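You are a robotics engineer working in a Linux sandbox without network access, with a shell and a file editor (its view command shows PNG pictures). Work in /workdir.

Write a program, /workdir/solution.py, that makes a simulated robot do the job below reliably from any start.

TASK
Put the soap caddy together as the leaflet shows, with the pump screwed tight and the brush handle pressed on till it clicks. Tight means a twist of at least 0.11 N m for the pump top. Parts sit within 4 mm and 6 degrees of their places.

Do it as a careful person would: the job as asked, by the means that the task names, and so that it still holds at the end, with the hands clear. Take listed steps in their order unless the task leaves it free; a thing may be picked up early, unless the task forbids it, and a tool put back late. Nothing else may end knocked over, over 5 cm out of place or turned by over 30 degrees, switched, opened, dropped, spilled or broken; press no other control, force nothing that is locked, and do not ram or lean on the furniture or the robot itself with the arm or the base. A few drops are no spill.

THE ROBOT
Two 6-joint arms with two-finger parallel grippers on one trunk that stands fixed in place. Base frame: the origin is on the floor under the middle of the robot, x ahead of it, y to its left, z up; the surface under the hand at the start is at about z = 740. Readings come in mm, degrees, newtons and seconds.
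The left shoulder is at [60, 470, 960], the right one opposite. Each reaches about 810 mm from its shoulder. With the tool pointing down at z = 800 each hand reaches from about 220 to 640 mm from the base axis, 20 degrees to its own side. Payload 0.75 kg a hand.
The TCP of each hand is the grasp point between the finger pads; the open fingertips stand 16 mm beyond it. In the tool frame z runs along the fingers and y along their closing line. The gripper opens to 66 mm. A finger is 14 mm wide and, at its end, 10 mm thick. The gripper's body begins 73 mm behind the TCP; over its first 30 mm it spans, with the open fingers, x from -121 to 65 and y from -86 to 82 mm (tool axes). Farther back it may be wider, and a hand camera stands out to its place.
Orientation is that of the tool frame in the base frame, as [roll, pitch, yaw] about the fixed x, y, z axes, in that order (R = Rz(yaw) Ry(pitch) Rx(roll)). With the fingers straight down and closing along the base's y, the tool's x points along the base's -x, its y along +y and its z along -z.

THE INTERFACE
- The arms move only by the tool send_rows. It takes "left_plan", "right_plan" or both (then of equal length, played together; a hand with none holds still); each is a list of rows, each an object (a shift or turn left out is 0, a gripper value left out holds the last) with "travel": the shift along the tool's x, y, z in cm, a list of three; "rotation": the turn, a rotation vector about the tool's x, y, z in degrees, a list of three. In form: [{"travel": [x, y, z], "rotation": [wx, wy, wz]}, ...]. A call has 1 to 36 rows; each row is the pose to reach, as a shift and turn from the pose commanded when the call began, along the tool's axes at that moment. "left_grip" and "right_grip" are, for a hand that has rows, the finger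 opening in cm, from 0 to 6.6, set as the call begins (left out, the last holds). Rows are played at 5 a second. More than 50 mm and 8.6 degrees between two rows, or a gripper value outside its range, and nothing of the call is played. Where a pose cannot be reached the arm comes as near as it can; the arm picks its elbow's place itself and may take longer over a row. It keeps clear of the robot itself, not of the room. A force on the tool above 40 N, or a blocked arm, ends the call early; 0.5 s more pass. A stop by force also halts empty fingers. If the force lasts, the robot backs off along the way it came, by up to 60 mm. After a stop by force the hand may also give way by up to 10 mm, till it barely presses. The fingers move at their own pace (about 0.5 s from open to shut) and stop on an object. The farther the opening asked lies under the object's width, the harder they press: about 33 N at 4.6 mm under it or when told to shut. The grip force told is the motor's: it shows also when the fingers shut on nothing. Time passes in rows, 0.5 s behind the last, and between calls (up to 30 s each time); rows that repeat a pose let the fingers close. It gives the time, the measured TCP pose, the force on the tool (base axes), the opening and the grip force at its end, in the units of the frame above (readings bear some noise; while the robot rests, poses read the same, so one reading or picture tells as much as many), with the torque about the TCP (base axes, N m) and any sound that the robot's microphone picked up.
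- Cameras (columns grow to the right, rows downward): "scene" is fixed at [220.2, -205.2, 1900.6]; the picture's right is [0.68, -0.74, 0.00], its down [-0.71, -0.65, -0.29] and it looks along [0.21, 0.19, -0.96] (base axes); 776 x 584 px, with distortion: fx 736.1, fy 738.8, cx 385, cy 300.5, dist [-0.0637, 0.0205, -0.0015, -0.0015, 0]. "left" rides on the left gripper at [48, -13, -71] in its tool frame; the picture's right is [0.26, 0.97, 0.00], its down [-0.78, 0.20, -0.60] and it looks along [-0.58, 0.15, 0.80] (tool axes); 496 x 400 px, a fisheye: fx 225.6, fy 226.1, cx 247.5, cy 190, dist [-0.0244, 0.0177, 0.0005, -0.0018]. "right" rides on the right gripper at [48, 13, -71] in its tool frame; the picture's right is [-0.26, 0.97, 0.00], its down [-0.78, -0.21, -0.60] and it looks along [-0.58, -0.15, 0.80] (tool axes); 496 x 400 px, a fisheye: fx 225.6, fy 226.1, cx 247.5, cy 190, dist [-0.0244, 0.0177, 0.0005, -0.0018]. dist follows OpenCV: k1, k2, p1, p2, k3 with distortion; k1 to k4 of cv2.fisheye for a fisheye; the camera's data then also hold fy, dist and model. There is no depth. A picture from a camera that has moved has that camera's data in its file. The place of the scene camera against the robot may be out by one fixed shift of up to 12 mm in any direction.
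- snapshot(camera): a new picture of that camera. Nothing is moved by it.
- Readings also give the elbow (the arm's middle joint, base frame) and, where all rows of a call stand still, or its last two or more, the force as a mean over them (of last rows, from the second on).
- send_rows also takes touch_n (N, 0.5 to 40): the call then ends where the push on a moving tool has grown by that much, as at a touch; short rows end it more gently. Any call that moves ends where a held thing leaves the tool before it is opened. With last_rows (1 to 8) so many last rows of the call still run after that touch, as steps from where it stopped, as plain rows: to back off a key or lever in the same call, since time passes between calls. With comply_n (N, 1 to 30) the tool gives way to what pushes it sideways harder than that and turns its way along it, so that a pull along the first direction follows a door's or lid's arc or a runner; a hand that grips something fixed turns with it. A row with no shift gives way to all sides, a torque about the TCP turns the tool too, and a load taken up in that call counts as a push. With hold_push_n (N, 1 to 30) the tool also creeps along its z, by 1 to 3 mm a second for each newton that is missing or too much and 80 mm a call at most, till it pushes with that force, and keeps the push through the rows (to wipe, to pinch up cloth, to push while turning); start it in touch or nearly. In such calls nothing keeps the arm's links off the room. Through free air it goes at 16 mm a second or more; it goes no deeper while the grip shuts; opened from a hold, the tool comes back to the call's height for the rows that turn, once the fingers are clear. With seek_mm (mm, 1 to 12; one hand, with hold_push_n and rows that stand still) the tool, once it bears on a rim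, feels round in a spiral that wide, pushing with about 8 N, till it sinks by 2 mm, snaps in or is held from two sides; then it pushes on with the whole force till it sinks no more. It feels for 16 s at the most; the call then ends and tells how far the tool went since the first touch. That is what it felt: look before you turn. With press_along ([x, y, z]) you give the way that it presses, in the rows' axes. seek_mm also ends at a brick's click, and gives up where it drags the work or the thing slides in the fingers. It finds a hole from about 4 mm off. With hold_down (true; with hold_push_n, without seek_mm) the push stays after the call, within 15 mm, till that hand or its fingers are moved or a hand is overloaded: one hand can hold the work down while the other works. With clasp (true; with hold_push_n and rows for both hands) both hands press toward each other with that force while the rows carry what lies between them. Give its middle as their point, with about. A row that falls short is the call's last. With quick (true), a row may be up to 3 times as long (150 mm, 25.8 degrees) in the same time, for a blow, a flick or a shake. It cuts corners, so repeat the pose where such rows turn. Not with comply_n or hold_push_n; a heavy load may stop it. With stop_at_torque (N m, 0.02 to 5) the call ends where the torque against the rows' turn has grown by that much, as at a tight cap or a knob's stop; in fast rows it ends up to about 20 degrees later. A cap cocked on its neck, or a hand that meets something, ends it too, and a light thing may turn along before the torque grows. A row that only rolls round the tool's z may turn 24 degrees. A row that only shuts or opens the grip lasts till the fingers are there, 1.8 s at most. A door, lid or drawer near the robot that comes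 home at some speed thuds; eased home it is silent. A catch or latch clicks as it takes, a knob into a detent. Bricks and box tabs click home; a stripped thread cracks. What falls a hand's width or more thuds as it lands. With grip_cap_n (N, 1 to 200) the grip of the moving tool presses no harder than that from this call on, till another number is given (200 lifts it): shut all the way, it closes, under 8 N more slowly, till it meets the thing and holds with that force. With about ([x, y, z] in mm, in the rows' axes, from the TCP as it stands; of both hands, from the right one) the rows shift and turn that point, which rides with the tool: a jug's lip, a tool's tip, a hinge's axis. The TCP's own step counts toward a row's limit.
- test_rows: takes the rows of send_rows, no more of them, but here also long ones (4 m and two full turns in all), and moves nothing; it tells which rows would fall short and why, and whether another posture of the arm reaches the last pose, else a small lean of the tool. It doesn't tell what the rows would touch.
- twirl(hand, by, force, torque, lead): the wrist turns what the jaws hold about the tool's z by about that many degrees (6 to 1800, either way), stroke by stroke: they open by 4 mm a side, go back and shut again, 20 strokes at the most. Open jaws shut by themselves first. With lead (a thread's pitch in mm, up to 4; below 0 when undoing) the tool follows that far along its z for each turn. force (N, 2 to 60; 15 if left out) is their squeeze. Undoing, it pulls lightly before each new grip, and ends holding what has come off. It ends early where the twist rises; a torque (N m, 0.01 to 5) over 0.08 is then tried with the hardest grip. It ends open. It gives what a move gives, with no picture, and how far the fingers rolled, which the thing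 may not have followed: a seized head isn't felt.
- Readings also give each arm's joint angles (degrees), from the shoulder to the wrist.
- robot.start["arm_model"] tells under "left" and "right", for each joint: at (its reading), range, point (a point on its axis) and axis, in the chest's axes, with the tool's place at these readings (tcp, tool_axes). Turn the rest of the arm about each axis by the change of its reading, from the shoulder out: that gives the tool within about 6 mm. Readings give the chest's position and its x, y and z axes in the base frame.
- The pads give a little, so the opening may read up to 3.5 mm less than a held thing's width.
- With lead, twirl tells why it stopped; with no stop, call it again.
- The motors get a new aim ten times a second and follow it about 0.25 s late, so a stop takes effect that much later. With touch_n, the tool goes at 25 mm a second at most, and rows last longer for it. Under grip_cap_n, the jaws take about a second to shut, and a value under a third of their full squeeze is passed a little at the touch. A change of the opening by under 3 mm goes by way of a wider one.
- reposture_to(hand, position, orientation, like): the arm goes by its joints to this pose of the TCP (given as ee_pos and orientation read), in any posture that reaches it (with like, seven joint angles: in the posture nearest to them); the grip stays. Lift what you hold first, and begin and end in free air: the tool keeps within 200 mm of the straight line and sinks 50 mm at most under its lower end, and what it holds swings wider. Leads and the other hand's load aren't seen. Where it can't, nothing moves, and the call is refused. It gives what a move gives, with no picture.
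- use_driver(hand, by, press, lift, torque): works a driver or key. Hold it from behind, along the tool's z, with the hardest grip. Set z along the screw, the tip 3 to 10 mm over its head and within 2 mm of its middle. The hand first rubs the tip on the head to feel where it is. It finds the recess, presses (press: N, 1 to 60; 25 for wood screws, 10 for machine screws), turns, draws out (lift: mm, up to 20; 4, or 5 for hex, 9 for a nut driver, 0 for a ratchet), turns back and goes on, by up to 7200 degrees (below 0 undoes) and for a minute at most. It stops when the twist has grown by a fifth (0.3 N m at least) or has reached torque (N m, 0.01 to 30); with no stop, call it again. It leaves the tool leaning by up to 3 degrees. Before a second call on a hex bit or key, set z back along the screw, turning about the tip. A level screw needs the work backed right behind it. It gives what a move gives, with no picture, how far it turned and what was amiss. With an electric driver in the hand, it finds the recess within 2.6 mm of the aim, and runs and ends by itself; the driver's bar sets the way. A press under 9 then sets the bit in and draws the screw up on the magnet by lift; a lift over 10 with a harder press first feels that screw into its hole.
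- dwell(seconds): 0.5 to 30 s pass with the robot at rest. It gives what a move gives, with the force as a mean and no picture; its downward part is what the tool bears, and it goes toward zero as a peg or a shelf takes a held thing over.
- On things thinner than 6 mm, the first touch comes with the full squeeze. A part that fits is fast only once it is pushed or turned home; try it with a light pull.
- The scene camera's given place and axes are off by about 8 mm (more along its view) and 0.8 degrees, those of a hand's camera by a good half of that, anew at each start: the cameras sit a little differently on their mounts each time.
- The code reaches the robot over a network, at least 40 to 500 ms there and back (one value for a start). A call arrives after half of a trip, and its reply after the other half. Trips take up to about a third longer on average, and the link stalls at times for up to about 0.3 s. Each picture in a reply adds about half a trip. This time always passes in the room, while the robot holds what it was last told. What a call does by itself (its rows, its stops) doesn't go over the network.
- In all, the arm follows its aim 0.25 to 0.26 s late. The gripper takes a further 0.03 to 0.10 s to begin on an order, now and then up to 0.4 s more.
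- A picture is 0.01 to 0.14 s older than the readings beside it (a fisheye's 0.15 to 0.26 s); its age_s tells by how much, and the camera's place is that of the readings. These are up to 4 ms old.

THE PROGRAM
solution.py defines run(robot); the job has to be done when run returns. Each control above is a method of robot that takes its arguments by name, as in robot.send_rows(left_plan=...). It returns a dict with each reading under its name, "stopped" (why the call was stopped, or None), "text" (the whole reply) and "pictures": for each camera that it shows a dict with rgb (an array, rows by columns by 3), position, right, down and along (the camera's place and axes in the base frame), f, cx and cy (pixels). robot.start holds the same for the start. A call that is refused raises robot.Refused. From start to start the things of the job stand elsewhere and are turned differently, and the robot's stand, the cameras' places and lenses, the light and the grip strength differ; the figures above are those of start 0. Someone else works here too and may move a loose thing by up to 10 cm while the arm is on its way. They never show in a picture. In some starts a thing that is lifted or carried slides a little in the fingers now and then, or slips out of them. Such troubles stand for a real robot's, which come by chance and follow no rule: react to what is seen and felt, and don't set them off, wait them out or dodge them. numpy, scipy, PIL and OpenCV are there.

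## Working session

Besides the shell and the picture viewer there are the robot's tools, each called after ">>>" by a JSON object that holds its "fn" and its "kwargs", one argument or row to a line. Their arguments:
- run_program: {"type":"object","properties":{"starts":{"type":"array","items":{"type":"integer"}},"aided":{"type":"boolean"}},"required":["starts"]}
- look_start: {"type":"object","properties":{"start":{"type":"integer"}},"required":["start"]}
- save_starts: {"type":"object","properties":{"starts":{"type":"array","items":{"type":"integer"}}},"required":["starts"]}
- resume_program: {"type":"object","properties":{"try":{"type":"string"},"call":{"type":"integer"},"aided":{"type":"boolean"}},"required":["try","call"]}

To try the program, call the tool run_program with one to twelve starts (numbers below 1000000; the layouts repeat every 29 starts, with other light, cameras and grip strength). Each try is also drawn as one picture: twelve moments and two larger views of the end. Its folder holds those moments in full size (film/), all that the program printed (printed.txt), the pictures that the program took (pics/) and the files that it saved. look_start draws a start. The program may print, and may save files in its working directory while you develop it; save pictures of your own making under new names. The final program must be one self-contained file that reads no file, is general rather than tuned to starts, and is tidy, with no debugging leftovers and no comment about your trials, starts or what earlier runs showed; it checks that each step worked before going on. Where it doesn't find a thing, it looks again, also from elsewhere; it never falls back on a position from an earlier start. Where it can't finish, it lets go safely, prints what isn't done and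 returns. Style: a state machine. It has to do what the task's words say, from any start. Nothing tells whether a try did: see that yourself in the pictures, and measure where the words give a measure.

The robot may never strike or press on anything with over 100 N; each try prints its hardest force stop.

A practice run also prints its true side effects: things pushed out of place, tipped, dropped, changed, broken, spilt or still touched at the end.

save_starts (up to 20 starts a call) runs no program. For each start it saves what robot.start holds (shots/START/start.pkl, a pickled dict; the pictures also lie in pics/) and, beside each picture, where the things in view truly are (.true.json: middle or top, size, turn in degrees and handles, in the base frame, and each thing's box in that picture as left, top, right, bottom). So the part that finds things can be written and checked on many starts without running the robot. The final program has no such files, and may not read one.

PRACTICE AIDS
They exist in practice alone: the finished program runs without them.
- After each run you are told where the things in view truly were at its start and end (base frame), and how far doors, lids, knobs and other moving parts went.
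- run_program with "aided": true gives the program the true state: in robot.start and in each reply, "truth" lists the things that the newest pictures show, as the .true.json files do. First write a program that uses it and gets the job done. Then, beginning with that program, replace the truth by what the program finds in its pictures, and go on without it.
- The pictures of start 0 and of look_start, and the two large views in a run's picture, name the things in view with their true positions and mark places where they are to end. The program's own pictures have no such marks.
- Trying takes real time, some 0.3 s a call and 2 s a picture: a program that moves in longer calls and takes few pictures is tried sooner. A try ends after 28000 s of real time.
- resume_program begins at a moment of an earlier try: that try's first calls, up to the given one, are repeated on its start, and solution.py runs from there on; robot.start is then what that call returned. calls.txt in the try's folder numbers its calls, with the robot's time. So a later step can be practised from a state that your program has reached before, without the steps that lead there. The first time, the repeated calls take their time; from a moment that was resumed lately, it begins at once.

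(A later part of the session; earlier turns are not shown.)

```bash
cd /workdir && cat src/g_arm.py src/c_hand.py
```

```text
from f_plan import *
# ---------------------------------------------------------------- moving and looking

STIFFNESS = np.array([3.5, 3.8, 3.8, 3.2, 3.8, 0.19])  # of the joints, N m a degree
RUN_UP = np.array([0.5, 0.6, 0.7, 0.7, 0.7, 0.7])
EMPTY, FIRM = 1.5, 5.0  # fingers that hold something are wider apart and press harder than this


class Trouble(Exception):
    """Something didn't go as planned."""


def tool_read(reading, hand):
    return pose(reading[f"{hand}_ee_pos"], Rotation.from_euler("xyz", reading[f"{hand}_orientation"], degrees=True).as_matrix())


def joints_read(reading, hand):
    """An arm's joint angles; the tool's pose tells them more finely than their own reading."""
    q = np.array(reading[f"{hand}_joint angles"])[[0, 1, 3, 4, 5, 6]] * JOINT_SIGN[hand]
    fine = inverse(hand, tool_read(reading, hand), q)
    return fine if fine is not None and np.abs(fine - q).max() < 0.3 else q


def dead_band(hand, q):
    """The middle and the half width of the range in which each joint rests off its command."""
    elbow, wrist, M = arm_links(hand, q)
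    out, fore = rot_z(q[0])[:, 0], rot_z(q[0]) @ rot_y(q[1] + q[2]) @ rot_z(q[3])
    upper, lower, tool = (elbow - SHOULDER[hand]) @ out / 300, (wrist - elbow) @ out / 300, M[:3, 2] @ out
    load, weight = 0.6 * upper + 0.4 * lower + 0.1 * tool, np.cross(UP, M[:3, 2])
    middle = np.array([0, 1.55 * load, 0.38 * (lower + 0.25 * tool), 0.6 * weight @ fore[:, 2], 0.23 * weight @ fore[:, 1], 0])
    return middle, np.array([0.17, 0.1 + 0.9 * abs(load), 0.37, 0.2, 0.2, 0.16])


class Friction:
    """Learns by how much an arm's dead bands are shifted and widened, from where its joints come to rest."""

    def __init__(self, hand):
        self.hand = hand
        self.x, self.P = np.r_[np.zeros(6), np.ones(6)], np.diag([0.3] * 6 + [0.2] * 6) ** 2

    def band(self, q):
        middle, half = dead_band(self.hand, q)
        return middle + self.x[:6], half * self.x[6:]

    def drift(self, sigma):
        self.P[:6, :6] += np.diag(sigma * np.array([0.6, 1, 1, 1, 1, 1])) ** 2

    def learn(self, q, command, way):
        """Takes in a posture that the joints slid into, each in its way (0 for one that didn't)."""
        middle, half = self.band(q)
        slid = way != 0
        H = np.c_[np.eye(6), -np.diag(way * dead_band(self.hand, q)[1])][slid]
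        scatter = np.linalg.pinv(jacobian(self.hand, q, forward(self.hand, q)[:3, 3]), 0.01) * ([0.35] * 3 + [0.12] * 3)
        spread = H @ self.P @ H.T + (scatter @ scatter.T + 0.06**2 * np.eye(6))[np.ix_(slid, slid)]
        miss = (q - command - middle + way * half)[slid]
        if slid.any() and np.minimum(np.abs(miss), np.abs(miss + self.x[:6][slid])).max() < 1.5:
            gain = self.P @ H.T @ np.linalg.inv(spread)
            self.x, self.P = self.x + gain @ miss, self.P - gain @ H @ self.P


def eased(points, hand, pace):
    """Rows along a path of joint angles: at most pace mm a row, starting and ending gently."""
    points = np.vstack([np.linspace(a, b, 2 + int(np.abs(b - a).max() / 3)) for a, b in zip(points, points[1:])])
    poses = [forward(hand, q) for q in points]
    steps = [between(a, b) for a, b in zip(poses, poses[1:])]
    length = np.r_[0, np.cumsum([max(norm(d[:3]), 4.2 * norm(d[3:]), 3.5 * np.abs(b - a).max(), 1e-6)
                                 for d, a, b in zip(steps, points, points[1:])])]
    marks = [0.0]
    while marks[-1] < length[-1] - 0.01:
        left = length[-1] - marks[-1]
        marks.append(marks[-1] + min(pace, 6 + marks[-1], 1.0 + 0.5 * left, left))
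    return np.column_stack([np.interp(marks[1:] or marks, length, c) for c in points.T])


class Rig:
    """Moves the arms to true poses, leading each joint by its friction, and feeds what is read and seen to the estimate."""

    def __init__(self, robot):
        self.robot, self.world = robot, World(robot.start["pictures"]["scene"])
        self.planner = Planner(self.world)
        self.friction = {hand: Friction(hand) for hand in HANDS}
        self.clicks = 0
        self.take(robot.start)
        self.command = {hand: self.world.q[hand] - dead_band(hand, self.world.q[hand])[0] for hand in HANDS}

    def take(self, reading):
        self.reading = reading
        self.clicks += any(sound in str(reading.get("heard")) for sound in ("snap", "click"))
        for hand in HANDS:
            self.world.read(hand, joints_read(reading, hand), reading[f"{hand}_gripper_width"])

    def send(self, hand, commands, **options):
        """Plays rows of commanded joint angles."""
        rows = []
        for a, b in zip([self.command[hand], *commands], commands):
            d = between(forward(hand, a), forward(hand, b))
            rows += list(np.linspace(a, b, 2 + int(max(norm(d[:3]) / 48, norm(d[3:]) / 8.3)))[1:])
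        for first in range(0, len(rows), 36):
            back = inv(forward(hand, self.command[hand]))
            steps = [back @ forward(hand, q) for q in rows[first:first + 36]]
            plan = [{"travel": (D[:3, 3] / 10).tolist(), "rotation": to_vector(D[:3, :3]).tolist()} for D in steps]
            try:
                self.take(self.robot.send_rows(**{f"{hand}_plan": plan}, **options))
            except self.robot.Refused as refusal:
                raise Trouble(f"the {hand} arm's move was refused: {refusal}") from refusal
            stopped, short = self.reading["stopped"], "out of reach" in self.reading["text"]
            self.command[hand] = rows[first:first + 36][-1]
            if stopped or short or np.abs(self.world.q[hand] - self.command[hand]).max() > 8:
                self.command[hand] = self.world.q[hand] - (0 if stopped else self.friction[hand].band(self.world.q[hand])[0])
                self.friction[hand].drift(0.5)
                raise Trouble(f"the {hand} arm " + (f"stopped: {stopped}" if stopped else "fell short"))
            if self.world.held(hand) and not self.gripping(hand):
                raise Trouble(f"the {self.world.held(hand)} has left the fingers")

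    def play(self, hand, postures, touching=False, pushes=0.0, at_point=FINGERTIP, **options):
        """Goes through postures (true joint angles), one a row. A joint that has hardly to move is left to stick.

        pushes are the newtons with which a point of the tool is to bear down in each row.
        """
        friction, start = self.friction[hand], self.world.q[hand]
        at, way, run, commands = start.copy(), np.zeros(6), np.zeros(6), []
        for true, push in zip(postures, np.broadcast_to(pushes, len(postures))):
            q = true - self.world.joint_error(hand)
            step = q - at
            onward = step * way > 0
            going = onward | (np.abs(step) > 0.12)
            run[going] = (onward * run + np.abs(step))[going]
            way[going], at[going] = np.sign(step)[going], q[going]
            middle, half = friction.band(q)
            torque = -push * np.degrees(jacobian(hand, true, apply(forward(hand, true), at_point))[2]) / 1000
            commands.append(at - middle + way * half + torque / STIFFNESS)
        self.send(hand, commands, **options)
        friction.drift(np.clip(0.01 * np.abs(at - start).max(), 0.02, 0.25))
        self.note = self.world.q[hand] - at, way * (run > 0.4)  # DEV
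        if not touching:
            friction.learn(self.world.q[hand], commands[-1], way * (run > 0.4))

    def posture(self, hand, M):
        q = inverse(hand, M, self.world.joints(hand))
        if q is None or (q < JOINT_MIN - [5, 5, 10, 5, 5, 5]).any() or (q > JOINT_MAX + 5).any():
            raise Trouble(f"the {hand} arm doesn't reach")
        return q

    def line(self, hand, M, pace=12, **options):
        """Moves the tool straight to a pose."""
        start = self.world.where(hand)
        d = between(start, M)
        way = [self.posture(hand, start @ nudge(f * d)) for f in np.linspace(0, 1, 2 + int(norm(d[:3]) / 12))]
        self.play(hand, eased(way, hand, pace), **options)

    def press(self, hand, M, force, point):
        """Takes the tool to a pose where it is in touch, and lets a point of it (in its frame) bear down with a force."""
        postures = eased([self.world.joints(hand), self.posture(hand, M)], hand, 4)
        pushes = np.r_[np.zeros(len(postures)), np.linspace(0, force, 2 + int(force / 4))[1:], force, force]
        self.play(hand, postures[np.minimum(np.arange(len(pushes)), len(postures) - 1)], True, pushes, point)

    def arrive(self, hand, M, point, along, within, tries=3):
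        """Brings the tool to a pose from which it will go along a direction, till a point (in its frame) is within so many mm.

        A joint at rest jumps when it breaks free, so all of them take a short run-up, as much along that direction as may be.
        """
        q = self.posture(hand, M)
        J = jacobian(hand, q, apply(M, point))
        sideways = I3 - np.outer(along, along)
        ahead = np.linalg.pinv(J, 0.01) @ np.r_[6 * along, 0, 0, 0]
        runs = [np.where(np.abs(ahead) > 0.2, np.sign(ahead), signs) * np.maximum(np.abs(ahead), RUN_UP)
                for signs in itertools.product(SIDES, repeat=6)]
        run = min(runs, key=lambda r: norm(sideways @ J[:3] @ r) - 0.5 * along @ J[:3] @ r)
        for _ in range(tries):
            now = self.world.where(hand)
            miss = apply(now, point) - apply(M, point)
            if norm(sideways @ miss) < within and abs(miss @ along) < 1 + within and norm(between(now, M)[3:]) < 0.3 + 0.2 * within:
                return
            start = eased([self.world.joints(hand), q - run], hand, 10)
            self.play(hand, np.r_[start[:max(1, len(start) - 3)], [q - f * run for f in (1, 1, 0.6, 0.3, 0.13, 0.04, 0)]])
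            print("    arrive", apply(self.world.where(hand), point) - apply(M, point), self.note[0] * 10)  # DEV
        if norm(apply(self.world.where(hand), point) - apply(M, point)) > 6:
            self.friction[hand] = Friction(hand)
            raise Trouble(f"the {hand} arm is held up")

    def travel(self, hand, q, opening=None):
        """Takes an arm to a posture by a clear way; the other arm makes room if it has to and can."""
        if q is None:
            raise Trouble(f"the {hand} arm doesn't reach")
        way = self.planner.route(hand, q, opening)
        if way is None and not self.world.held(other(hand)) and self.planner.route(other(hand), PARK[other(hand)]):
            self.park(other(hand))
            way = self.planner.route(hand, q, opening)
        if way is None:
            raise Trouble(f"the {hand} arm has no clear way")
        self.play(hand, eased([self.world.joints(hand), *way], hand, 30), **({} if opening is None else {f"{hand}_grip": opening / 10}))

    def gripping(self, hand):
        return self.world.opening[hand] > EMPTY and self.reading[f"{hand}_grip_force"] > FIRM

    def parked(self, hand):
        return np.abs(self.world.joints(hand) - PARK[hand]).max() < 5

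    def park(self, *hands):
        for hand in hands:
            if not self.parked(hand) and not self.world.held(hand):
                self.travel(hand, PARK[hand])

    def withdraw(self, hand, opening, distance=STANDOFF):
        """Opens the fingers and draws them straight back, as far as the arm goes."""
        self.relax(hand)
        self.fingers(hand, opening)
        ends = (backed(self.world.where(hand), f * distance) for f in (1, 0.75, 0.5, 0.25, 0))
        self.line(hand, next((M for M in ends if strain(inverse(hand, M)) < np.inf), self.world.where(hand)), 8)

    def relax(self, hand):
        """Lets an arm stop pushing."""
        self.play(hand, np.array([self.world.joints(hand)]), touching=True)

    def fingers(self, hand, opening, **options):
        self.send(hand, [self.command[hand]], **{f"{hand}_grip": float(opening) / 10}, **options)
        return self.world.opening[hand]

    def views(self, *cameras):
        pictures = [self.robot.snapshot(camera=camera)["pictures"][camera] for camera in cameras]
        return [self.world.view(camera, cam) for camera, cam in zip(cameras, pictures)]

    def observe(self, views, *names):
        """Refines the estimate with pictures and gives the parts that were seen.

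        A named part that should show but doesn't fit is searched for; if that fails, it is lost.
        """
        world = self.world
        looks = [world.look(view, names) for view in views]
        seen = {name for look in looks for name in look if look[name] >= GOOD_FIT}
        for name in names:
            shares = [look.get(name, 0) for look, view in zip(looks, views) if world.shows(view, name)]
            if shares and (min(shares) < SURE_FIT if world.holder[name] in (*HANDS, "bottle") else name not in seen):
                if not world.regain(views, name):
                    world.lost.append(name)
                    raise Trouble(f"the {name} isn't where it should be")
                seen.add(name)
        return seen

    def look(self, cameras, *names):
        return self.observe(self.views(*cameras), *names)

    def look_around(self, name, M, shun):
        """Pictures of a part at a pose by the free hands, from postures unlike those in shun, to which they are added."""
        middle, cameras, keep_off = apply(M, SHAPES[name].middle), [], [(SHAPES[name], M)]
        for hand in sorted(HANDS, key=lambda hand: norm(SHOULDER[hand] - middle)):
            q = None if self.world.held(hand) else self.planner.viewpoint(hand, keep_off[-1:], middle, keep_off, shun)
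            if q is not None and (not cameras or self.planner.route(hand, q, WIDE)):
                self.travel(hand, q, WIDE)
                cameras.append(hand)
                shun.append(q)
            if hand in cameras or self.world.held(hand):
                keep_off = self.planner.moving(hand, self.world.joints(hand)) + keep_off
        return self.views(*cameras)
from b_shape import *
FINGER_TIP = np.array([(8.4, 0.7, 17.2), (-1.4, 0.1, 15.8), (-1.4, 2, 15.8)])
FINGER_WINDOW = np.array([(0.2, 2.8, -6.2), (-11.2, 5.7, -39.9)])
FINGER_KNEE = np.array([(19.3, 23.55, -36), (19.3, 5.6, -36), (-19.75, 5.2, -36), (-19.75, 22, -36)])
FINGER_ROOT = np.array([(x, y, z) for x, z in ((26, -55), (-25.5, -55), (21, -74), (-21, -74)) for y in (6.8, 27)])


@functools.lru_cache(maxsize=None)
def finger_shape(opening):
    s = Shape()
    for u in SIDES:
        tip, knee, root, window = ((p + [0, opening / 2, 0]) * [1, u, 1] for p in (FINGER_TIP, FINGER_KNEE, FINGER_ROOT, FINGER_WINDOW))
        s.solid(ROBOT, np.r_[tip, knee])
        s.solid(ROBOT, np.r_[knee, root])
        s.box(GROUND, (-7.3, u * opening / 2, -12), (7.3, u * (opening / 2 + 9.5), 16.5), 0)
        s.line(0.75 * tip[0] + 0.25 * tip[1], 0.25 * tip[0] + 0.75 * tip[1], 1.5)
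        s.line(0.97 * tip[1] + 0.03 * knee[2], knee[2], 2)
        s.line(0.3 * tip[0] + 0.7 * knee[0], 0.96 * tip[0] + 0.04 * knee[0], 2)
        s.line(*window, 2)
    return s.done()


def body_shape(side):
    """The gripper behind its fingers, with the lens on that side."""
    s = Shape(berth=5)
    s.box(ROBOT, (-21, -84, -104), (19, 84, -73), 0)
    s.box(ROBOT, (-38, -42, -116), (32, 42, -80), 0)
    s.box(ROBOT, (-121, -24, -152), (-68, 24, -96), 0)
    s.box(ROBOT, (-68, -22, -142), (-30, 22, -112), 0)
    s.box(ROBOT, (32, 0, -100), (65, 27 * side, -71), 0)
    s.turned(ROBOT, [(36, -HAND - 20), (36, -116)], step=0)
    return s.done()


def link_shape():
    s = Shape(berth=15)
    s.turned(ROBOT, [(38, -20), (38, 320)], step=0)
    return s.done()


BODY, LINK = {"left": body_shape(-1), "right": body_shape(1)}, link_shape()


def arm_things(hand, q, opening):
    """Shape and pose of an arm's fingers, gripper, forearm and upper arm."""
    elbow, wrist, M = arm_links(hand, q)
    links = [(LINK, pose(a, rot_z(q[0]) @ rot_y(pitch))) for a, pitch in ((elbow, q[1] + q[2]), (SHOULDER[hand], q[1] + UPPER_BEND))]
    return [(finger_shape(round(4 * opening) / 4), M), (BODY[hand], M)] + links
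```

```bash
cd /workdir && cat src/f_plan.py
```

```text
from e_world import *
# ---------------------------------------------------------------- grips and places

FINGERTIP = np.array([0.0, 0.0, 16.5])
WIDE = 66.0
X, Y = I3[0], I3[1]


class Grip(NamedTuple):
    tool: np.ndarray  # the tool's pose in the part's frame
    width: float
    opening: float  # with which the fingers come and go
    cost: float


def pinches(point, closing, toward, width, depth, leans, cost=0.0, berth=12.0):
    """Grips on a point, depth behind the fingertips: from the given direction, leaning about the closing line."""
    grips = []
    for lean in leans:
        z = from_vector(closing * lean) @ toward
        R = np.column_stack([np.cross(closing, z), closing, z])
        grips.append(Grip(pose(point - R @ (FINGERTIP - depth * UP), R), width, min(WIDE, width + berth), cost))
    return grips


def round_grips(height, width, depth, leans, cost=0.0, berth=12.0):
    """Grips from all sides on something that is round about the part's z."""
    return [g for a in range(0, 360, 15) for g in pinches(height * UP, rot_z(a) @ Y, -UP, width, depth, leans, cost, berth)]


def plate_grips(point, closing, toward, width, cost):
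    """Grips across a plate, with the fingertips level with its back, on which the point lies."""
    return [g for u in SIDES for lean in both_ways(48, 8)
            for g in pinches(point - toward * (1.2 + 0.06 * abs(lean)), u * closing, toward, width, 0, [lean], cost)]


STEEP = both_ways(60, 10)
SIDEWAYS, ASKEW = ([u * a for u in SIDES for a in leans] for leans in (range(75, 181, 15), range(45, 136, 15)))
GRIPS = {
    "grid": [g for x in (0, -8, 8, -14, 14, -35, 35, -60, 60, -85, 85) for g in plate_grips(x * X, Y, -UP, 57.8, abs(x) / 30)]
            + [g for u, v, x in itertools.product(SIDES, SIDES, (-60, -20, 20, 60))
               for g in pinches(np.array([x, 18 * v, 4]), u * UP, -v * Y, 8, 6, both_ways(45, 15), 1 + abs(x) / 30)],
    "frame": [g for u in SIDES for x in (0, -25, 25, -55, 55, -80, 80) for skew, z, depth in ((0, 42, 12), (-9, 50, 6), (9, 50, 6))
              for g in pinches(np.array([x, 0, z]), u * rot_x(skew) @ Y, rot_x(skew) @ -UP, 57.8, depth, both_ways(56, 8),
                               (x / 40) ** 2 + abs(skew) / 4)]
             + [g for u, v, x in itertools.product(SIDES, SIDES, (0, -40, 40, -75, 75))
                for g in pinches(np.array([x, 27 * v, 30]), u * UP, -v * Y, 60, 12, both_ways(45, 15), 1 + (x / 50) ** 2)],
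    "partition 1": [g for u in SIDES for y in (0, -14, 14) for z, cost in ((52, 0), (62, 0.7), (70, 2))
                    for g in pinches(np.array([0, y, z]), u * X, -UP, 5, 8, both_ways(70, 10), cost + abs(y) / 20, 14)]
                   + [g for u, v, z in itertools.product(SIDES, SIDES, (15, 37, 59))
                      for g in pinches(np.array([0, 17 * v, z]), u * X, -v * Y, 5, 8, both_ways(45, 15), 1, 14)]
                   + [g for v in SIDES for z in (10, 22, 37, 52, 66) for g in plate_grips(np.array([2.5 * v, 0, z]), Y, v * X, 51, 1 + abs(z - 37) / 30)],
    "bottle": round_grips(73, 48.6, 8, STEEP) + round_grips(103, 21.6, 6, STEEP, 1.0, 16) + round_grips(40, 48.6, 10, SIDEWAYS, 0.5),
    "head": round_grips(36.5, 9.2, 5, both_ways(25, 5), 0.0, 10) + round_grips(25.5, 47.7, 6, [*both_ways(60, 15), *SIDEWAYS], 1.0),
    "handle": round_grips(42, 39.6, 12, STEEP) + round_grips(43, 39.6, 7, [*STEEP, *SIDEWAYS], 0.7) + round_grips(9, 27, 7, SIDEWAYS, 1.0),
    "pump": round_grips(66, 29.5, 10, both_ways(140, 10)) + round_grips(38, 5, 5, ASKEW, 1.5) + round_grips(14, 5, 5, ASKEW, 3.0),
    "rail": [g for x in (0, -22, 22, -44, 44) for a in range(0, 360, 10) for skew in (0, -20, 20, -35, 35)
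             for g in pinches(np.array([x, 0, RAIL_BAR]), rot_x(a) @ Y, rot_x(a) @ -UP, 18, 7, [skew], abs(x) / 40 + abs(skew) / 30)],
}
GRIPS["partition 2"] = GRIPS["partition 1"]


class Place(NamedTuple):
    holder: object  # the part that takes it, or None for a pose in the base frame
    seat: np.ndarray  # its pose there
    gates: tuple = ()  # the heights over the seat at which it meets its guides
    turns: tuple = (0,)  # the turns about its own z that make no difference
    play: float = 0.0  # how far it can shift in its guides
    push: float = 5.0  # the newtons that take it home

    @property
    def entry(self):
        return max(self.gates, default=0)

    def turned(self, angle):
        return self._replace(seat=self.seat @ pose(R=rot_z(angle)))


ROUND, TWO_WAYS = tuple(range(0, 360, 15)), (0, 180)
PLACES = {"grid": Place("dish", pose((0, CELL_Y, DISH_FLOOR)), (17,), TWO_WAYS, 1.3),
          "frame": Place("dish", pose((0, CELL_Y, DISH_FLOOR + 8)), (9,), TWO_WAYS, 1.3),
          "partition 1": Place("frame", pose((-SLOT_X, 0, 0)), (60,), TWO_WAYS, 0.8),
          "partition 2": Place("frame", pose((SLOT_X, 0, 0)), (60,), TWO_WAYS, 0.8),
          "bottle": Place("frame", pose((-CELL_X, 0, 0)), (74,), ROUND, 2.6),
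          "pump": Place("bottle", pose((0, 0, 47.5)), (62.5, 5.5), ROUND, 0.8),
          "head": Place("frame", pose((CELL_X, 0, 0)), (60,), ROUND, 3.0),
          "handle": Place("head", pose((0, 0, 30.1)), (12,), ROUND, 0.3, 25),
          "rail": Place("dish", pose((0, SOCKET_Y, DISH_FLOOR)), (26,), TWO_WAYS, 0.8, 12)}


# ---------------------------------------------------------------- planning

def block(low, high, berth):
    s = Shape(berth)
    s.box(GROUND, low, high, 0)
    s.points = s.done().corners
    return s, I4


FURNITURE = [block((150, -900, 600), (1200, 900, TABLE), 0), block((-300, -700, 600), (178, 700, 835), 10)]
SIDE_BENCH, BENCH_BERTHS = block((150, 0, 600), (1200, 600, TABLE), 0)[0], (90, 25)
PARK = {hand: inverse(hand, pose((300, SHOULDER[hand][1], 980), DOWN)) for hand in HANDS}
STANDOFF, RISE, HOVER = 55.0, 35.0, 14.0


def other(hand):
    return HANDS[hand == "left"]


def clearance(moving, fixed, limit):
    """The least gap between two lists of things, less their berths, and limit at the most."""
    centres = np.array([apply(M, shape.middle) for shape, M in fixed])
    sizes = np.array([shape.radius + shape.berth for shape, _ in fixed])
    for shape, M in moving:
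        for i in np.flatnonzero(norm(centres - apply(M, shape.middle)) < sizes + shape.radius + shape.berth + limit):
            thing, D = fixed[i][0], inv(fixed[i][1]) @ M
            berth = shape.berth + thing.berth
            if (np.abs(apply(D, shape.middle) - thing.middle) < thing.high - thing.middle + shape.radius + berth + limit).all():
                limit = thing.gap(apply(D, shape.points), limit + berth) - berth
                limit = shape.gap(apply(inv(D), thing.points), limit + berth) - berth
    return limit


def strain(q):
    """How ill a posture suits fine work: stretched out, near a joint's end or with a straight wrist. Infinite if it is none."""
    if q is None or (q < JOINT_MIN).any() or (q > JOINT_MAX).any():
        return np.inf
    ends = np.maximum(0, 1 - np.minimum(q - JOINT_MIN, JOINT_MAX - q) / [10, 10, 25, 10, 10, 15])
    return 3 * ends @ ends + 4 * max(0, 1 - abs(q[4]) / 25) ** 2 + (q[3] / 90) ** 2 + 0.3 * (q[5] / 160) ** 2


def sunk(name, grip):
    """How far a part reaches in between the fingers, near enough to be touched by them."""
    x, y, z = (apply(inv(grip.tool), SHAPES[name].points) - FINGERTIP).T
    return -z[(np.abs(x) < 9 - 0.3 * z) & (np.abs(y) > grip.width / 2 - 8) & (np.abs(y) < grip.opening / 2 + 12)].min(initial=-5)


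def backed(M, distance):
    return M @ pose(-distance * UP)


class Planner:
    """Chooses ways and viewpoints that the arms reach and that keep clear of everything."""

    def __init__(self, world):
        self.world = world
        self.area = np.array([[250.0, -330], [600, 330]])
        self.bench_berth = BENCH_BERTHS[0]

    def loose(self, without=()):
        """The parts that no hand holds."""
        return self.world.parts([*without, *(n for hand in HANDS for n in self.world.riders(hand))])

    def obstacles(self, without=()):
        """Those parts, the furniture, the benches to both sides, and all room where an unseen leaflet might stand."""
        benches = [(SIDE_BENCH, pose((0, y, self.bench_berth))) for y in (max(self.area[1, 1], 330) + 60, min(self.area[0, 1], -330) - 660)]
        wall = [(SHAPES["leaflet"], pose((self.area[1, 0] + 15, y, TABLE), rot_z(-90))) for y in (-210, 210)]
        return self.loose(without) + FURNITURE + benches + ([] if "leaflet" in self.world.base else wall)

    def load(self, hand):
        """The parts in a hand, with their poses in the tool's frame."""
        back = inv(self.world.where(hand))
        return [(SHAPES[n], back @ self.world.where(n)) for n in self.world.riders(hand)]

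    def moving(self, hand, q, opening=None):
        things = arm_things(hand, q, self.world.opening[hand] if opening is None else opening)
        return things[:3] + [(shape, things[0][1] @ M) for shape, M in self.load(hand)]

    def goal(self, place):
        """The pose of a place; if its holder isn't in its own place yet, the pose that it will have."""
        holder = place.holder
        if holder in PLACES and self.world.holder[holder] != PLACES[holder].holder:
            return self.goal(PLACES[holder]) @ place.seat
        return (I4 if holder is None else self.world.where(holder)) @ place.seat

    def miss(self, name):
        """How a part lies against its place, turned as near as may be: shift and turn."""
        place = PLACES[name]
        D = inv(self.goal(place)) @ self.world.where(name)
        yaw = heading(D[:3, 0])
        return between(I4, D @ pose(R=rot_z(-yaw if place.turns == ROUND else wrapped(yaw, 180) - yaw)))

    def seated(self, name):
        miss = self.miss(name)
        return norm(miss[:2]) < PLACES[name].play + 3 and -12 < miss[2] < 4 and norm(miss[3:]) < 5

    def settle(self, name):
        """Enters a seated part as resting in its place."""
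        world, place, miss = self.world, PLACES[name], self.miss(name)
        M = world.where(name) if place.turns == ROUND else self.goal(place) @ nudge(miss)
        world.put(name, M, place.holder, [1, 1, 1, 1, 1, 3 if place.turns == ROUND else 0.6])
        seat = place.seat @ pose(R=rot_z(heading((inv(self.goal(place)) @ M)[:3, 0]) * (place.turns == ROUND)))
        lean = 0.3 if name in ("grid", "frame", "bottle", "head") else 2
        world.expect(name, seat, [place.play + 0.5, place.play + 0.5, 20 if name == "pump" else 0.3, lean, lean, 20])

    def rise(self, name):
        """How far a part has to go straight up to be clear of the others."""
        M, others = self.world.where(name), self.loose([name] + self.world.riders(name))
        return next((h for h in np.arange(RISE, 120, 10) if clearance([(SHAPES[name], shifted(M, h * UP))], others, 6) >= 6), RISE)

    # -- ways

    def raised(self, hand, q, height):
        """A posture with the tool that much higher, drawn in if it has to be."""
        M = shifted(forward(hand, q), height * UP)
        inward = unit((SHOULDER[hand] - backed(M, HAND)[:3, 3]) * [1, 1, 0])
        for pull in range(0, 200, 10):
            lifted = inverse(hand, shifted(M, pull * inward), q)
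            if lifted is not None and lifted[2] > min(q[2], 30) and (lifted[3:] > JOINT_MIN[3:]).all() and (lifted[3:] < JOINT_MAX[3:]).all():
                return lifted
        return q

    def route(self, hand, end, opening=None):
        """Postures that lead an arm to the posture end, well clear of things; None if there are none."""
        start = self.world.joints(hand)
        fixed = self.obstacles() + self.moving(other(hand), self.world.joints(other(hand))) + self.world.arm(other(hand))[3:]
        load, opening = self.load(hand), self.world.opening[hand] if opening is None else opening

        def gap(q, limit):
            things = arm_things(hand, q, opening)
            return clearance(things[:3] + [(shape, things[0][1] @ M) for shape, M in load], fixed, limit)

        def length(a, b):
            return np.abs(b - a) @ [9, 9, 7, 3, 4, 2.5]

        ends = [(start, gap(start, 20)), (end, gap(end, 20))]
        if ends[1][1] < 0:
            return None

        @functools.lru_cache(maxsize=None)
        def free(a, b, margin):
            a, b, done = np.array(a), np.array(b), 0.0
            while done < length(a, b):
                q = a + (b - a) * done / length(a, b)
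                need = min(margin, *(g - 1.5 + 0.05 * length(q, e) for e, g in ends))
                room = gap(q, need + 45) - need
                if room < 0:
                    return False
                done += max(room, 10)
            return True

        heights = (70, 120, 180) if self.world.lost else (0, 30, 70, 120, 180)
        outs, ins = ([self.raised(hand, q, h) for h in heights] for q in (start, end))
        ways = [[start, a, b, end] for a in outs for b in ins]
        ways += [[start, a, c, b, end] for a in outs for b in ins for c in (self.raised(hand, (a + b) / 2, 90), PARK[hand])]
        ways.sort(key=lambda way: sum(length(a, b) + 40 * (length(a, b) > 1) for a, b in zip(way, way[1:])))
        for margin, way in itertools.product((20, 8), ways):
            if all(free(tuple(a), tuple(b), margin) for a, b in zip(way, way[1:])):
                return [b for a, b in zip(way, way[1:]) if length(a, b) > 1] or [end]
        return None

    # -- viewpoints

    def viewpoint(self, hand, subjects, point, keep_off=(), shun=()):
        """The posture from which a hand's camera tells most about how the subjects (shapes with poses) lie at a point.

        keep_off are things to come, which it leaves room for and looks past; shun are postures not to take again.
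        """
        world = self.world
        fixed = self.obstacles()
        sight = unit(np.array([-0.36, 0, 0.93]))
        options = []
        for azimuth, slope, distance, roll in itertools.product(range(0, 360, 30), (20, 35, 55), (160, 210, 270, 340), range(0, 360, 90)):
            R = rot_z(azimuth) @ rot_y(90 + slope) @ rot_z(roll) @ aligning(sight, UP)
            M = pose(point - R @ (distance * sight + world.mount(hand)[:3, 3]), R)
            q = inverse(hand, M)
            if strain(q) < 4 and all(np.abs(q - s).max() > 25 for s in shun):
                options.append((q, M))
        hiding = self.loose() + list(keep_off[:3]) + list(subjects)
        scored = []
        for q, M in options:
            eye = M @ world.mount(hand)
            doubt = sum(np.linalg.inv(self.information(eye, hiding + [(finger_shape(WIDE), M)], *s, point)) for s in subjects)
            weights = np.array([1, 1, 0.5, 1, 1, 1])
            scored.append((np.log(np.diag(doubt) @ weights) + 0.15 * strain(q) + 0.002 * np.abs(q - world.joints(hand)).max(), q))
        for _, q in sorted(scored, key=lambda s: s[0]):
            things = arm_things(hand, q, WIDE)[:3]
            if clearance(things, fixed, 15) >= 15 and clearance(things, keep_off, 10) >= 10:
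                return q
        return None

    @staticmethod
    def information(eye, things, shape, M, point):
        """What the edges of a shape that are in sight tell about its shift at a point and its turn."""
        points, stretches, _ = shape.samples(apply(inv(M), eye[:3, 3]))
        step = len(points) // 60 + 1
        points, stretches = apply(M, points[::step]), stretches[::step] @ M[:3, :3].T * step
        far, rays = norm(points - eye[:3, 3]), unit(points - eye[:3, 3])
        local = rays @ eye[:3, :3]
        seen = (local[:, 2] > 0.55) & (np.abs(local[:, 1]) < 0.7) & (cast_all(things, eye[:3, 3], rays)[0] > far - 1.5)
        across = np.cross(stretches, rays)[seen]
        rates = np.c_[unit(across), np.radians(np.cross(points[seen] - point, unit(across)))]
        return (rates.T * norm(across) * (150 / far[seen]) ** 3) @ rates / 10 + np.eye(6) / 4


class Leg(NamedTuple):
    """A move of a part in one grip. With a grip of no width the part is dragged."""

    cost: float
    hand: str
    grip: Grip
    place: Place
    then: object = None  # the leg of the other hand, which takes the part over in the air


class Moves:
    """Finds the cheapest way to bring a part to its place: in one grip, from hand to hand, or by a spot on the table."""

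    def __init__(self, planner, name, failed):
        """failed are legs that led to trouble; grips like theirs cost more."""
        world = planner.world
        self.planner, self.world, self.name, self.shape, self.failed = planner, world, name, SHAPES[name], failed
        self.others, self.obstacles = (things([name] + world.riders(name)) for things in (planner.loose, planner.obstacles))
        self.source, self.memo = Place(None, world.where(name), (planner.rise(name) - HOVER,)), {}
        self.ends = [Place(None, planner.goal(PLACES[name].turned(a)), PLACES[name].gates, (a,)) for a in PLACES[name].turns]
        self.holder = world.holder[name] if world.holder[name] in HANDS else None
        self.all = self.legs(GRIPS[name])
        self.first = self.all
        if self.holder:
            width = world.opening[self.holder]
            grip = Grip(inv(self.source.seat) @ world.where(self.holder), width, min(WIDE, width + 12), 0)
            self.first = [Leg(0, self.holder, grip, self.source)]

    def legs(self, grips):
        return [Leg(g.cost + self.shyness(hand, g), hand, g, self.source) for hand in HANDS for g in grips]

    def shyness(self, hand, grip):
        return 1.5 * sum(leg.hand == hand and np.abs((leg.grip.tool - grip.tool) * [50, 50, 50, 1]).max() < 15 for leg in self.failed)

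    # -- costs

    def remembered(self, function, leg, place):
        if place is self.source and self.holder:
            return 0.0
        M, lift = place.seat @ leg.grip.tool, max(RISE, place.entry + HOVER)
        key = function.__name__, leg.hand, lift, leg.grip.width, (np.round(M[:3] * [50, 50, 50, 1]) + 0.0).tobytes()
        if key not in self.memo:
            self.memo[key] = function(leg, M, lift, place)
        return self.memo[key]

    def reach(self, leg, place):
        """The cost of the postures that grip the part at a place, come and go there, and rise from there."""
        def reach(leg, M, lift, _):
            cost = 0.5 * (1 + M[2, 2]) + strain(inverse(leg.hand, M)) if M[2, 2] < 0.2 else np.inf
            if cost < np.inf and strain(inverse(leg.hand, backed(M, STANDOFF))) < np.inf:
                return cost + 0.3 * strain(inverse(leg.hand, shifted(M, (lift + 6) * UP)))
            return np.inf

        return self.remembered(reach, leg, place)

    def room(self, leg, place):
        """The cost of how near those postures come to things."""
        def room(leg, M, lift, place):
            least, grip = 10, leg.grip
            for N, lifted in [(backed(M, d), False) for d in (0, 15, STANDOFF)] + [(shifted(M, f * lift * UP), True) for f in (0, 0.5, 1)]:
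                q = inverse(leg.hand, N)
                if q is None:
                    return np.inf
                things = arm_things(leg.hand, q, grip.width if lifted else grip.opening)[:3]
                things[0] = things[0][0], shifted(N, 3 * UP)  # the fingertips may touch what the part stands on
                least = clearance(things, self.obstacles, least)
                if not lifted and not (leg.hand == self.holder and leg.grip is self.first[0].grip):
                    least = clearance([(finger_shape(grip.opening), N), things[1]], [(self.shape, place.seat)], least - 2) + 2
                if least < 1:
                    return np.inf
            return 4 / least - 0.4

        return self.remembered(room, leg, place)

    def ranked(self, legs, *also):
        """The legs that can be done, the cheapest first, with the costs at their places and at those other places."""
        heap = [(leg.cost + sum(self.reach(leg, p) for p in (*also, leg.place)), i, False) for i, leg in enumerate(legs)]
        heapq.heapify(heap)
        while heap and heap[0][0] < np.inf:
            cost, i, whole = heapq.heappop(heap)
            if whole:
                yield legs[i]._replace(cost=cost)
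                continue
            for place in (*also, legs[i].place):
                cost += self.room(legs[i], place) if cost < np.inf else 0
            heapq.heappush(heap, (cost, i, True))

    def cheapest(self, legs, count):
        """For each hand the cheapest so many of the legs that differ in their grips."""
        found = {}
        for hand in HANDS:
            goal = len(found) + count
            for leg in self.ranked([leg for leg in legs if leg.hand == hand]):
                found.setdefault((hand, id(leg.grip)), leg)
                if len(found) == goal:
                    break
        return list(found.values())

    def to_ends(self, legs):
        return [leg._replace(place=end) for leg in legs for end in self.ends]

    def true_end(self, leg):
        return leg._replace(place=PLACES[self.name].turned(*leg.place.turns))

    # -- ways

    def direct(self):
        legs = [leg for leg in self.first if self.reach(leg, self.source) < np.inf]
        if self.holder:
            legs = [leg._replace(cost=2 * self.shyness(leg.hand, leg.grip)) for leg in legs]
        leg = next(self.ranked(self.to_ends(legs), self.source), None)
        return leg and self.true_end(leg)

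    def handover(self):
        """The first leg of a way from hand to hand, at the cost of both."""
        takes = self.cheapest(self.first, 120)
        gives = self.cheapest(self.to_ends([leg for leg in self.all if leg.grip.tool[2, 2] < 0.2 and leg.hand != self.holder]), 120)
        if not takes or not gives:
            return None
        A, B = (np.array([leg.grip.tool for leg in legs]) for legs in (takes, gives))
        apart = (A[:, :3, 2] @ B[:, :3, 2].T < 0.45) & (norm((A @ [0, 0, 8, 1])[:, None] - B @ [0, 0, 8, 1]) > 17)
        pairs = sorted((takes[i].cost + gives[j].cost, i, j) for i, j in zip(*np.nonzero(apart)) if takes[i].hand != gives[j].hand)
        fitting = []
        for cost, i, j in pairs[:1500]:
            a, b = ([(shape, backed(leg.grip.tool, d)) for d in (0, 25) for shape in (finger_shape(leg.grip.opening), BODY[leg.hand])]
                    for leg in (takes[i], gives[j]))
            gap = clearance(a[:2], b[:2], 15)
            gap = min(clearance(a[:2], b[2:], gap), clearance(a[2:], b[:2], gap)) if gap > 5 else gap
            if gap > 5:
                fitting.append((cost + 15 / gap - 1, takes[i], gives[j]))
            if len(fitting) == 25:
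                break
        meetings = [(cost + extra + self.reach(a, spot) + self.reach(b, spot), a, b, spot)
                    for cost, a, b in sorted(fitting, key=lambda f: f[0])[:10] for extra, spot in self.meeting_spots(a, b)]
        best = None
        for cost, a, b, spot in sorted(meetings, key=lambda m: m[0])[:300]:
            if cost < (best.cost if best else np.inf) and clearance([(self.shape, spot.seat)], self.obstacles, 25) >= 25:
                cost += 3 * (self.room(a, spot) + self.room(b, spot))
                if cost < (best.cost if best else np.inf):
                    best = Leg(cost, a.hand, a.grip, spot, self.true_end(b))
        return best

    def meeting_spots(self, a, b):
        """Places low over the table where two grips come from their arms' own sides, each with the cost of its height."""
        left, right = (leg.grip.tool[:3, 2] for leg in sorted((a, b), key=lambda leg: leg.hand))
        across, ahead = unit(right - left), unit(right + left + 1e-3)
        ahead = unit(ahead - across * (ahead @ across))
        random, low, high = self.world.random, *self.planner.area
        for _ in range(100):
            R = from_vector(random.normal(0, 18, 3)) @ rot_y(random.uniform(110, 190)) @ np.array([np.cross(across, ahead), across, ahead])
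            middle = random.uniform((low[0] + 70, -120, TABLE + 50), (low[0] + 260, 120, TABLE + 220))
            yield (middle[2] - TABLE - 50) / 120, Place(None, pose(middle - R @ self.shape.middle, R))

    def by_table(self, takes, rest, seats):
        """The cheapest of the takes with a seat on the table as its end, at the cost of both legs."""
        gives = self.cheapest(self.to_ends(self.from_above(self.all, rest)), 25)
        ways = []
        for seat in itertools.islice(seats, 300 if takes and gives else 0):
            spot = Place(None, seat)
            ways.append((sum(min(leg.cost + self.reach(leg, spot) for leg in legs) for legs in (takes, gives)), spot))
        best = None
        for cost, spot in sorted(ways, key=lambda w: w[0])[:25]:
            if cost < (best.cost if best else np.inf):
                first, second = (next(self.ranked([leg._replace(place=spot) for leg in legs]), None) for legs in (takes, gives))
                if first and second and (not best or first.cost + second.cost < best.cost):
                    best = first._replace(cost=first.cost + second.cost)
        return best

    @staticmethod
    def from_above(legs, rest):
        """The legs whose grips suit a part that lies on the table in that way."""
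        return [leg for leg in legs if (rest @ leg.grip.tool)[2, 2] < -0.4
                and apply(rest @ leg.grip.tool, finger_shape(leg.grip.opening).corners)[:, 2].min() > -2]

    def within(self, seat, gap):
        corners = apply(seat, self.shape.corners)[:, :2]
        return (corners > self.planner.area[0]).all() and (corners < self.planner.area[1]).all() \
            and clearance([(self.shape, seat)], self.others, gap) >= gap

    def free_seats(self, rest):
        random = self.world.random
        seats = (resting(self.name, rest, random.uniform(*self.planner.area), random.uniform(0, 360)) for _ in range(4000))
        return (seat for seat in seats if self.within(seat, 25))

    def detour(self):
        """A leg that sets the part down on a free spot."""
        legs = [self.by_table(self.cheapest(self.from_above(self.first, rest), 25), rest, self.free_seats(rest)) for rest in RESTS[self.name][0]]
        return min(filter(None, legs), key=lambda leg: leg.cost, default=None)

    def aside(self):
        """A leg that just sets the held part down in easy reach: as it rests best or, failing that, as it hangs."""
        hanging, hand = pose(R=self.source.seat[:3, :3]), self.holder
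        for rest in (*RESTS[self.name][0], shifted(hanging, -apply(hanging, self.shape.corners)[:, 2].min() * UP)):
            legs = [leg._replace(place=Place(None, seat), cost=norm(seat[:3, 3] - SHOULDER[hand]) / 50)
                    for leg in self.from_above(self.first, rest) for seat in itertools.islice(self.free_seats(rest), 100)]
            for leg in self.ranked(legs):
                return leg
        return None

    def drag(self):
        """A leg that slides a flat part over the table, with the fingertips on top of it."""
        M, random = self.source.seat, self.world.random
        corners, middle = apply(M, self.shape.corners), apply(M, self.shape.middle)
        if self.holder or corners[:, 2].max() > TABLE + 11:
            return None
        top = corners[np.argsort(corners[:, 2])[-4:]]
        points = [top.mean(0) + f * (corner - top.mean(0)) for corner in top for f in (0.2, 0.5, 0.7)]
        grips = [g._replace(tool=inv(M) @ g.tool) for point, a, lean in itertools.product(points, range(0, 360, 20), (-60, -45, -30, 30, 45, 60))
                 for g in pinches(point + 7.3 * abs(np.sin(np.radians(lean))) * UP, rot_z(a) @ Y, -UP, 0, 0, [lean], 0, 4)]

        def seats():
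            for shift, turn in zip(random.uniform(-120, 120, (1500, 2)), random.uniform(-50, 50, 1500)):
                way = [shifted(*spun(M, middle, [f * turn]), [*(f * shift), 0]) for f in (1, 0.7, 0.4, 0.15)]
                if all(self.within(N, gap) for N, gap in zip(way, (15, 10, 6, 2))):
                    yield way[0]

        return self.by_table(self.cheapest(self.legs(grips), 25), shifted(M, -np.r_[M[:2, 3], TABLE]), seats())

    def best(self, toll):
        """The first leg of the cheapest way, or None; a second leg costs toll more."""
        best = self.direct()
        for way, extra in ((self.detour, toll), (self.handover, toll), (self.drag, toll + 4)):
            if not best or best.cost > extra + 1.5:
                leg = way()
                if leg and (not best or leg.cost + extra < best.cost):
                    best = leg._replace(cost=leg.cost + extra)
        return best
```

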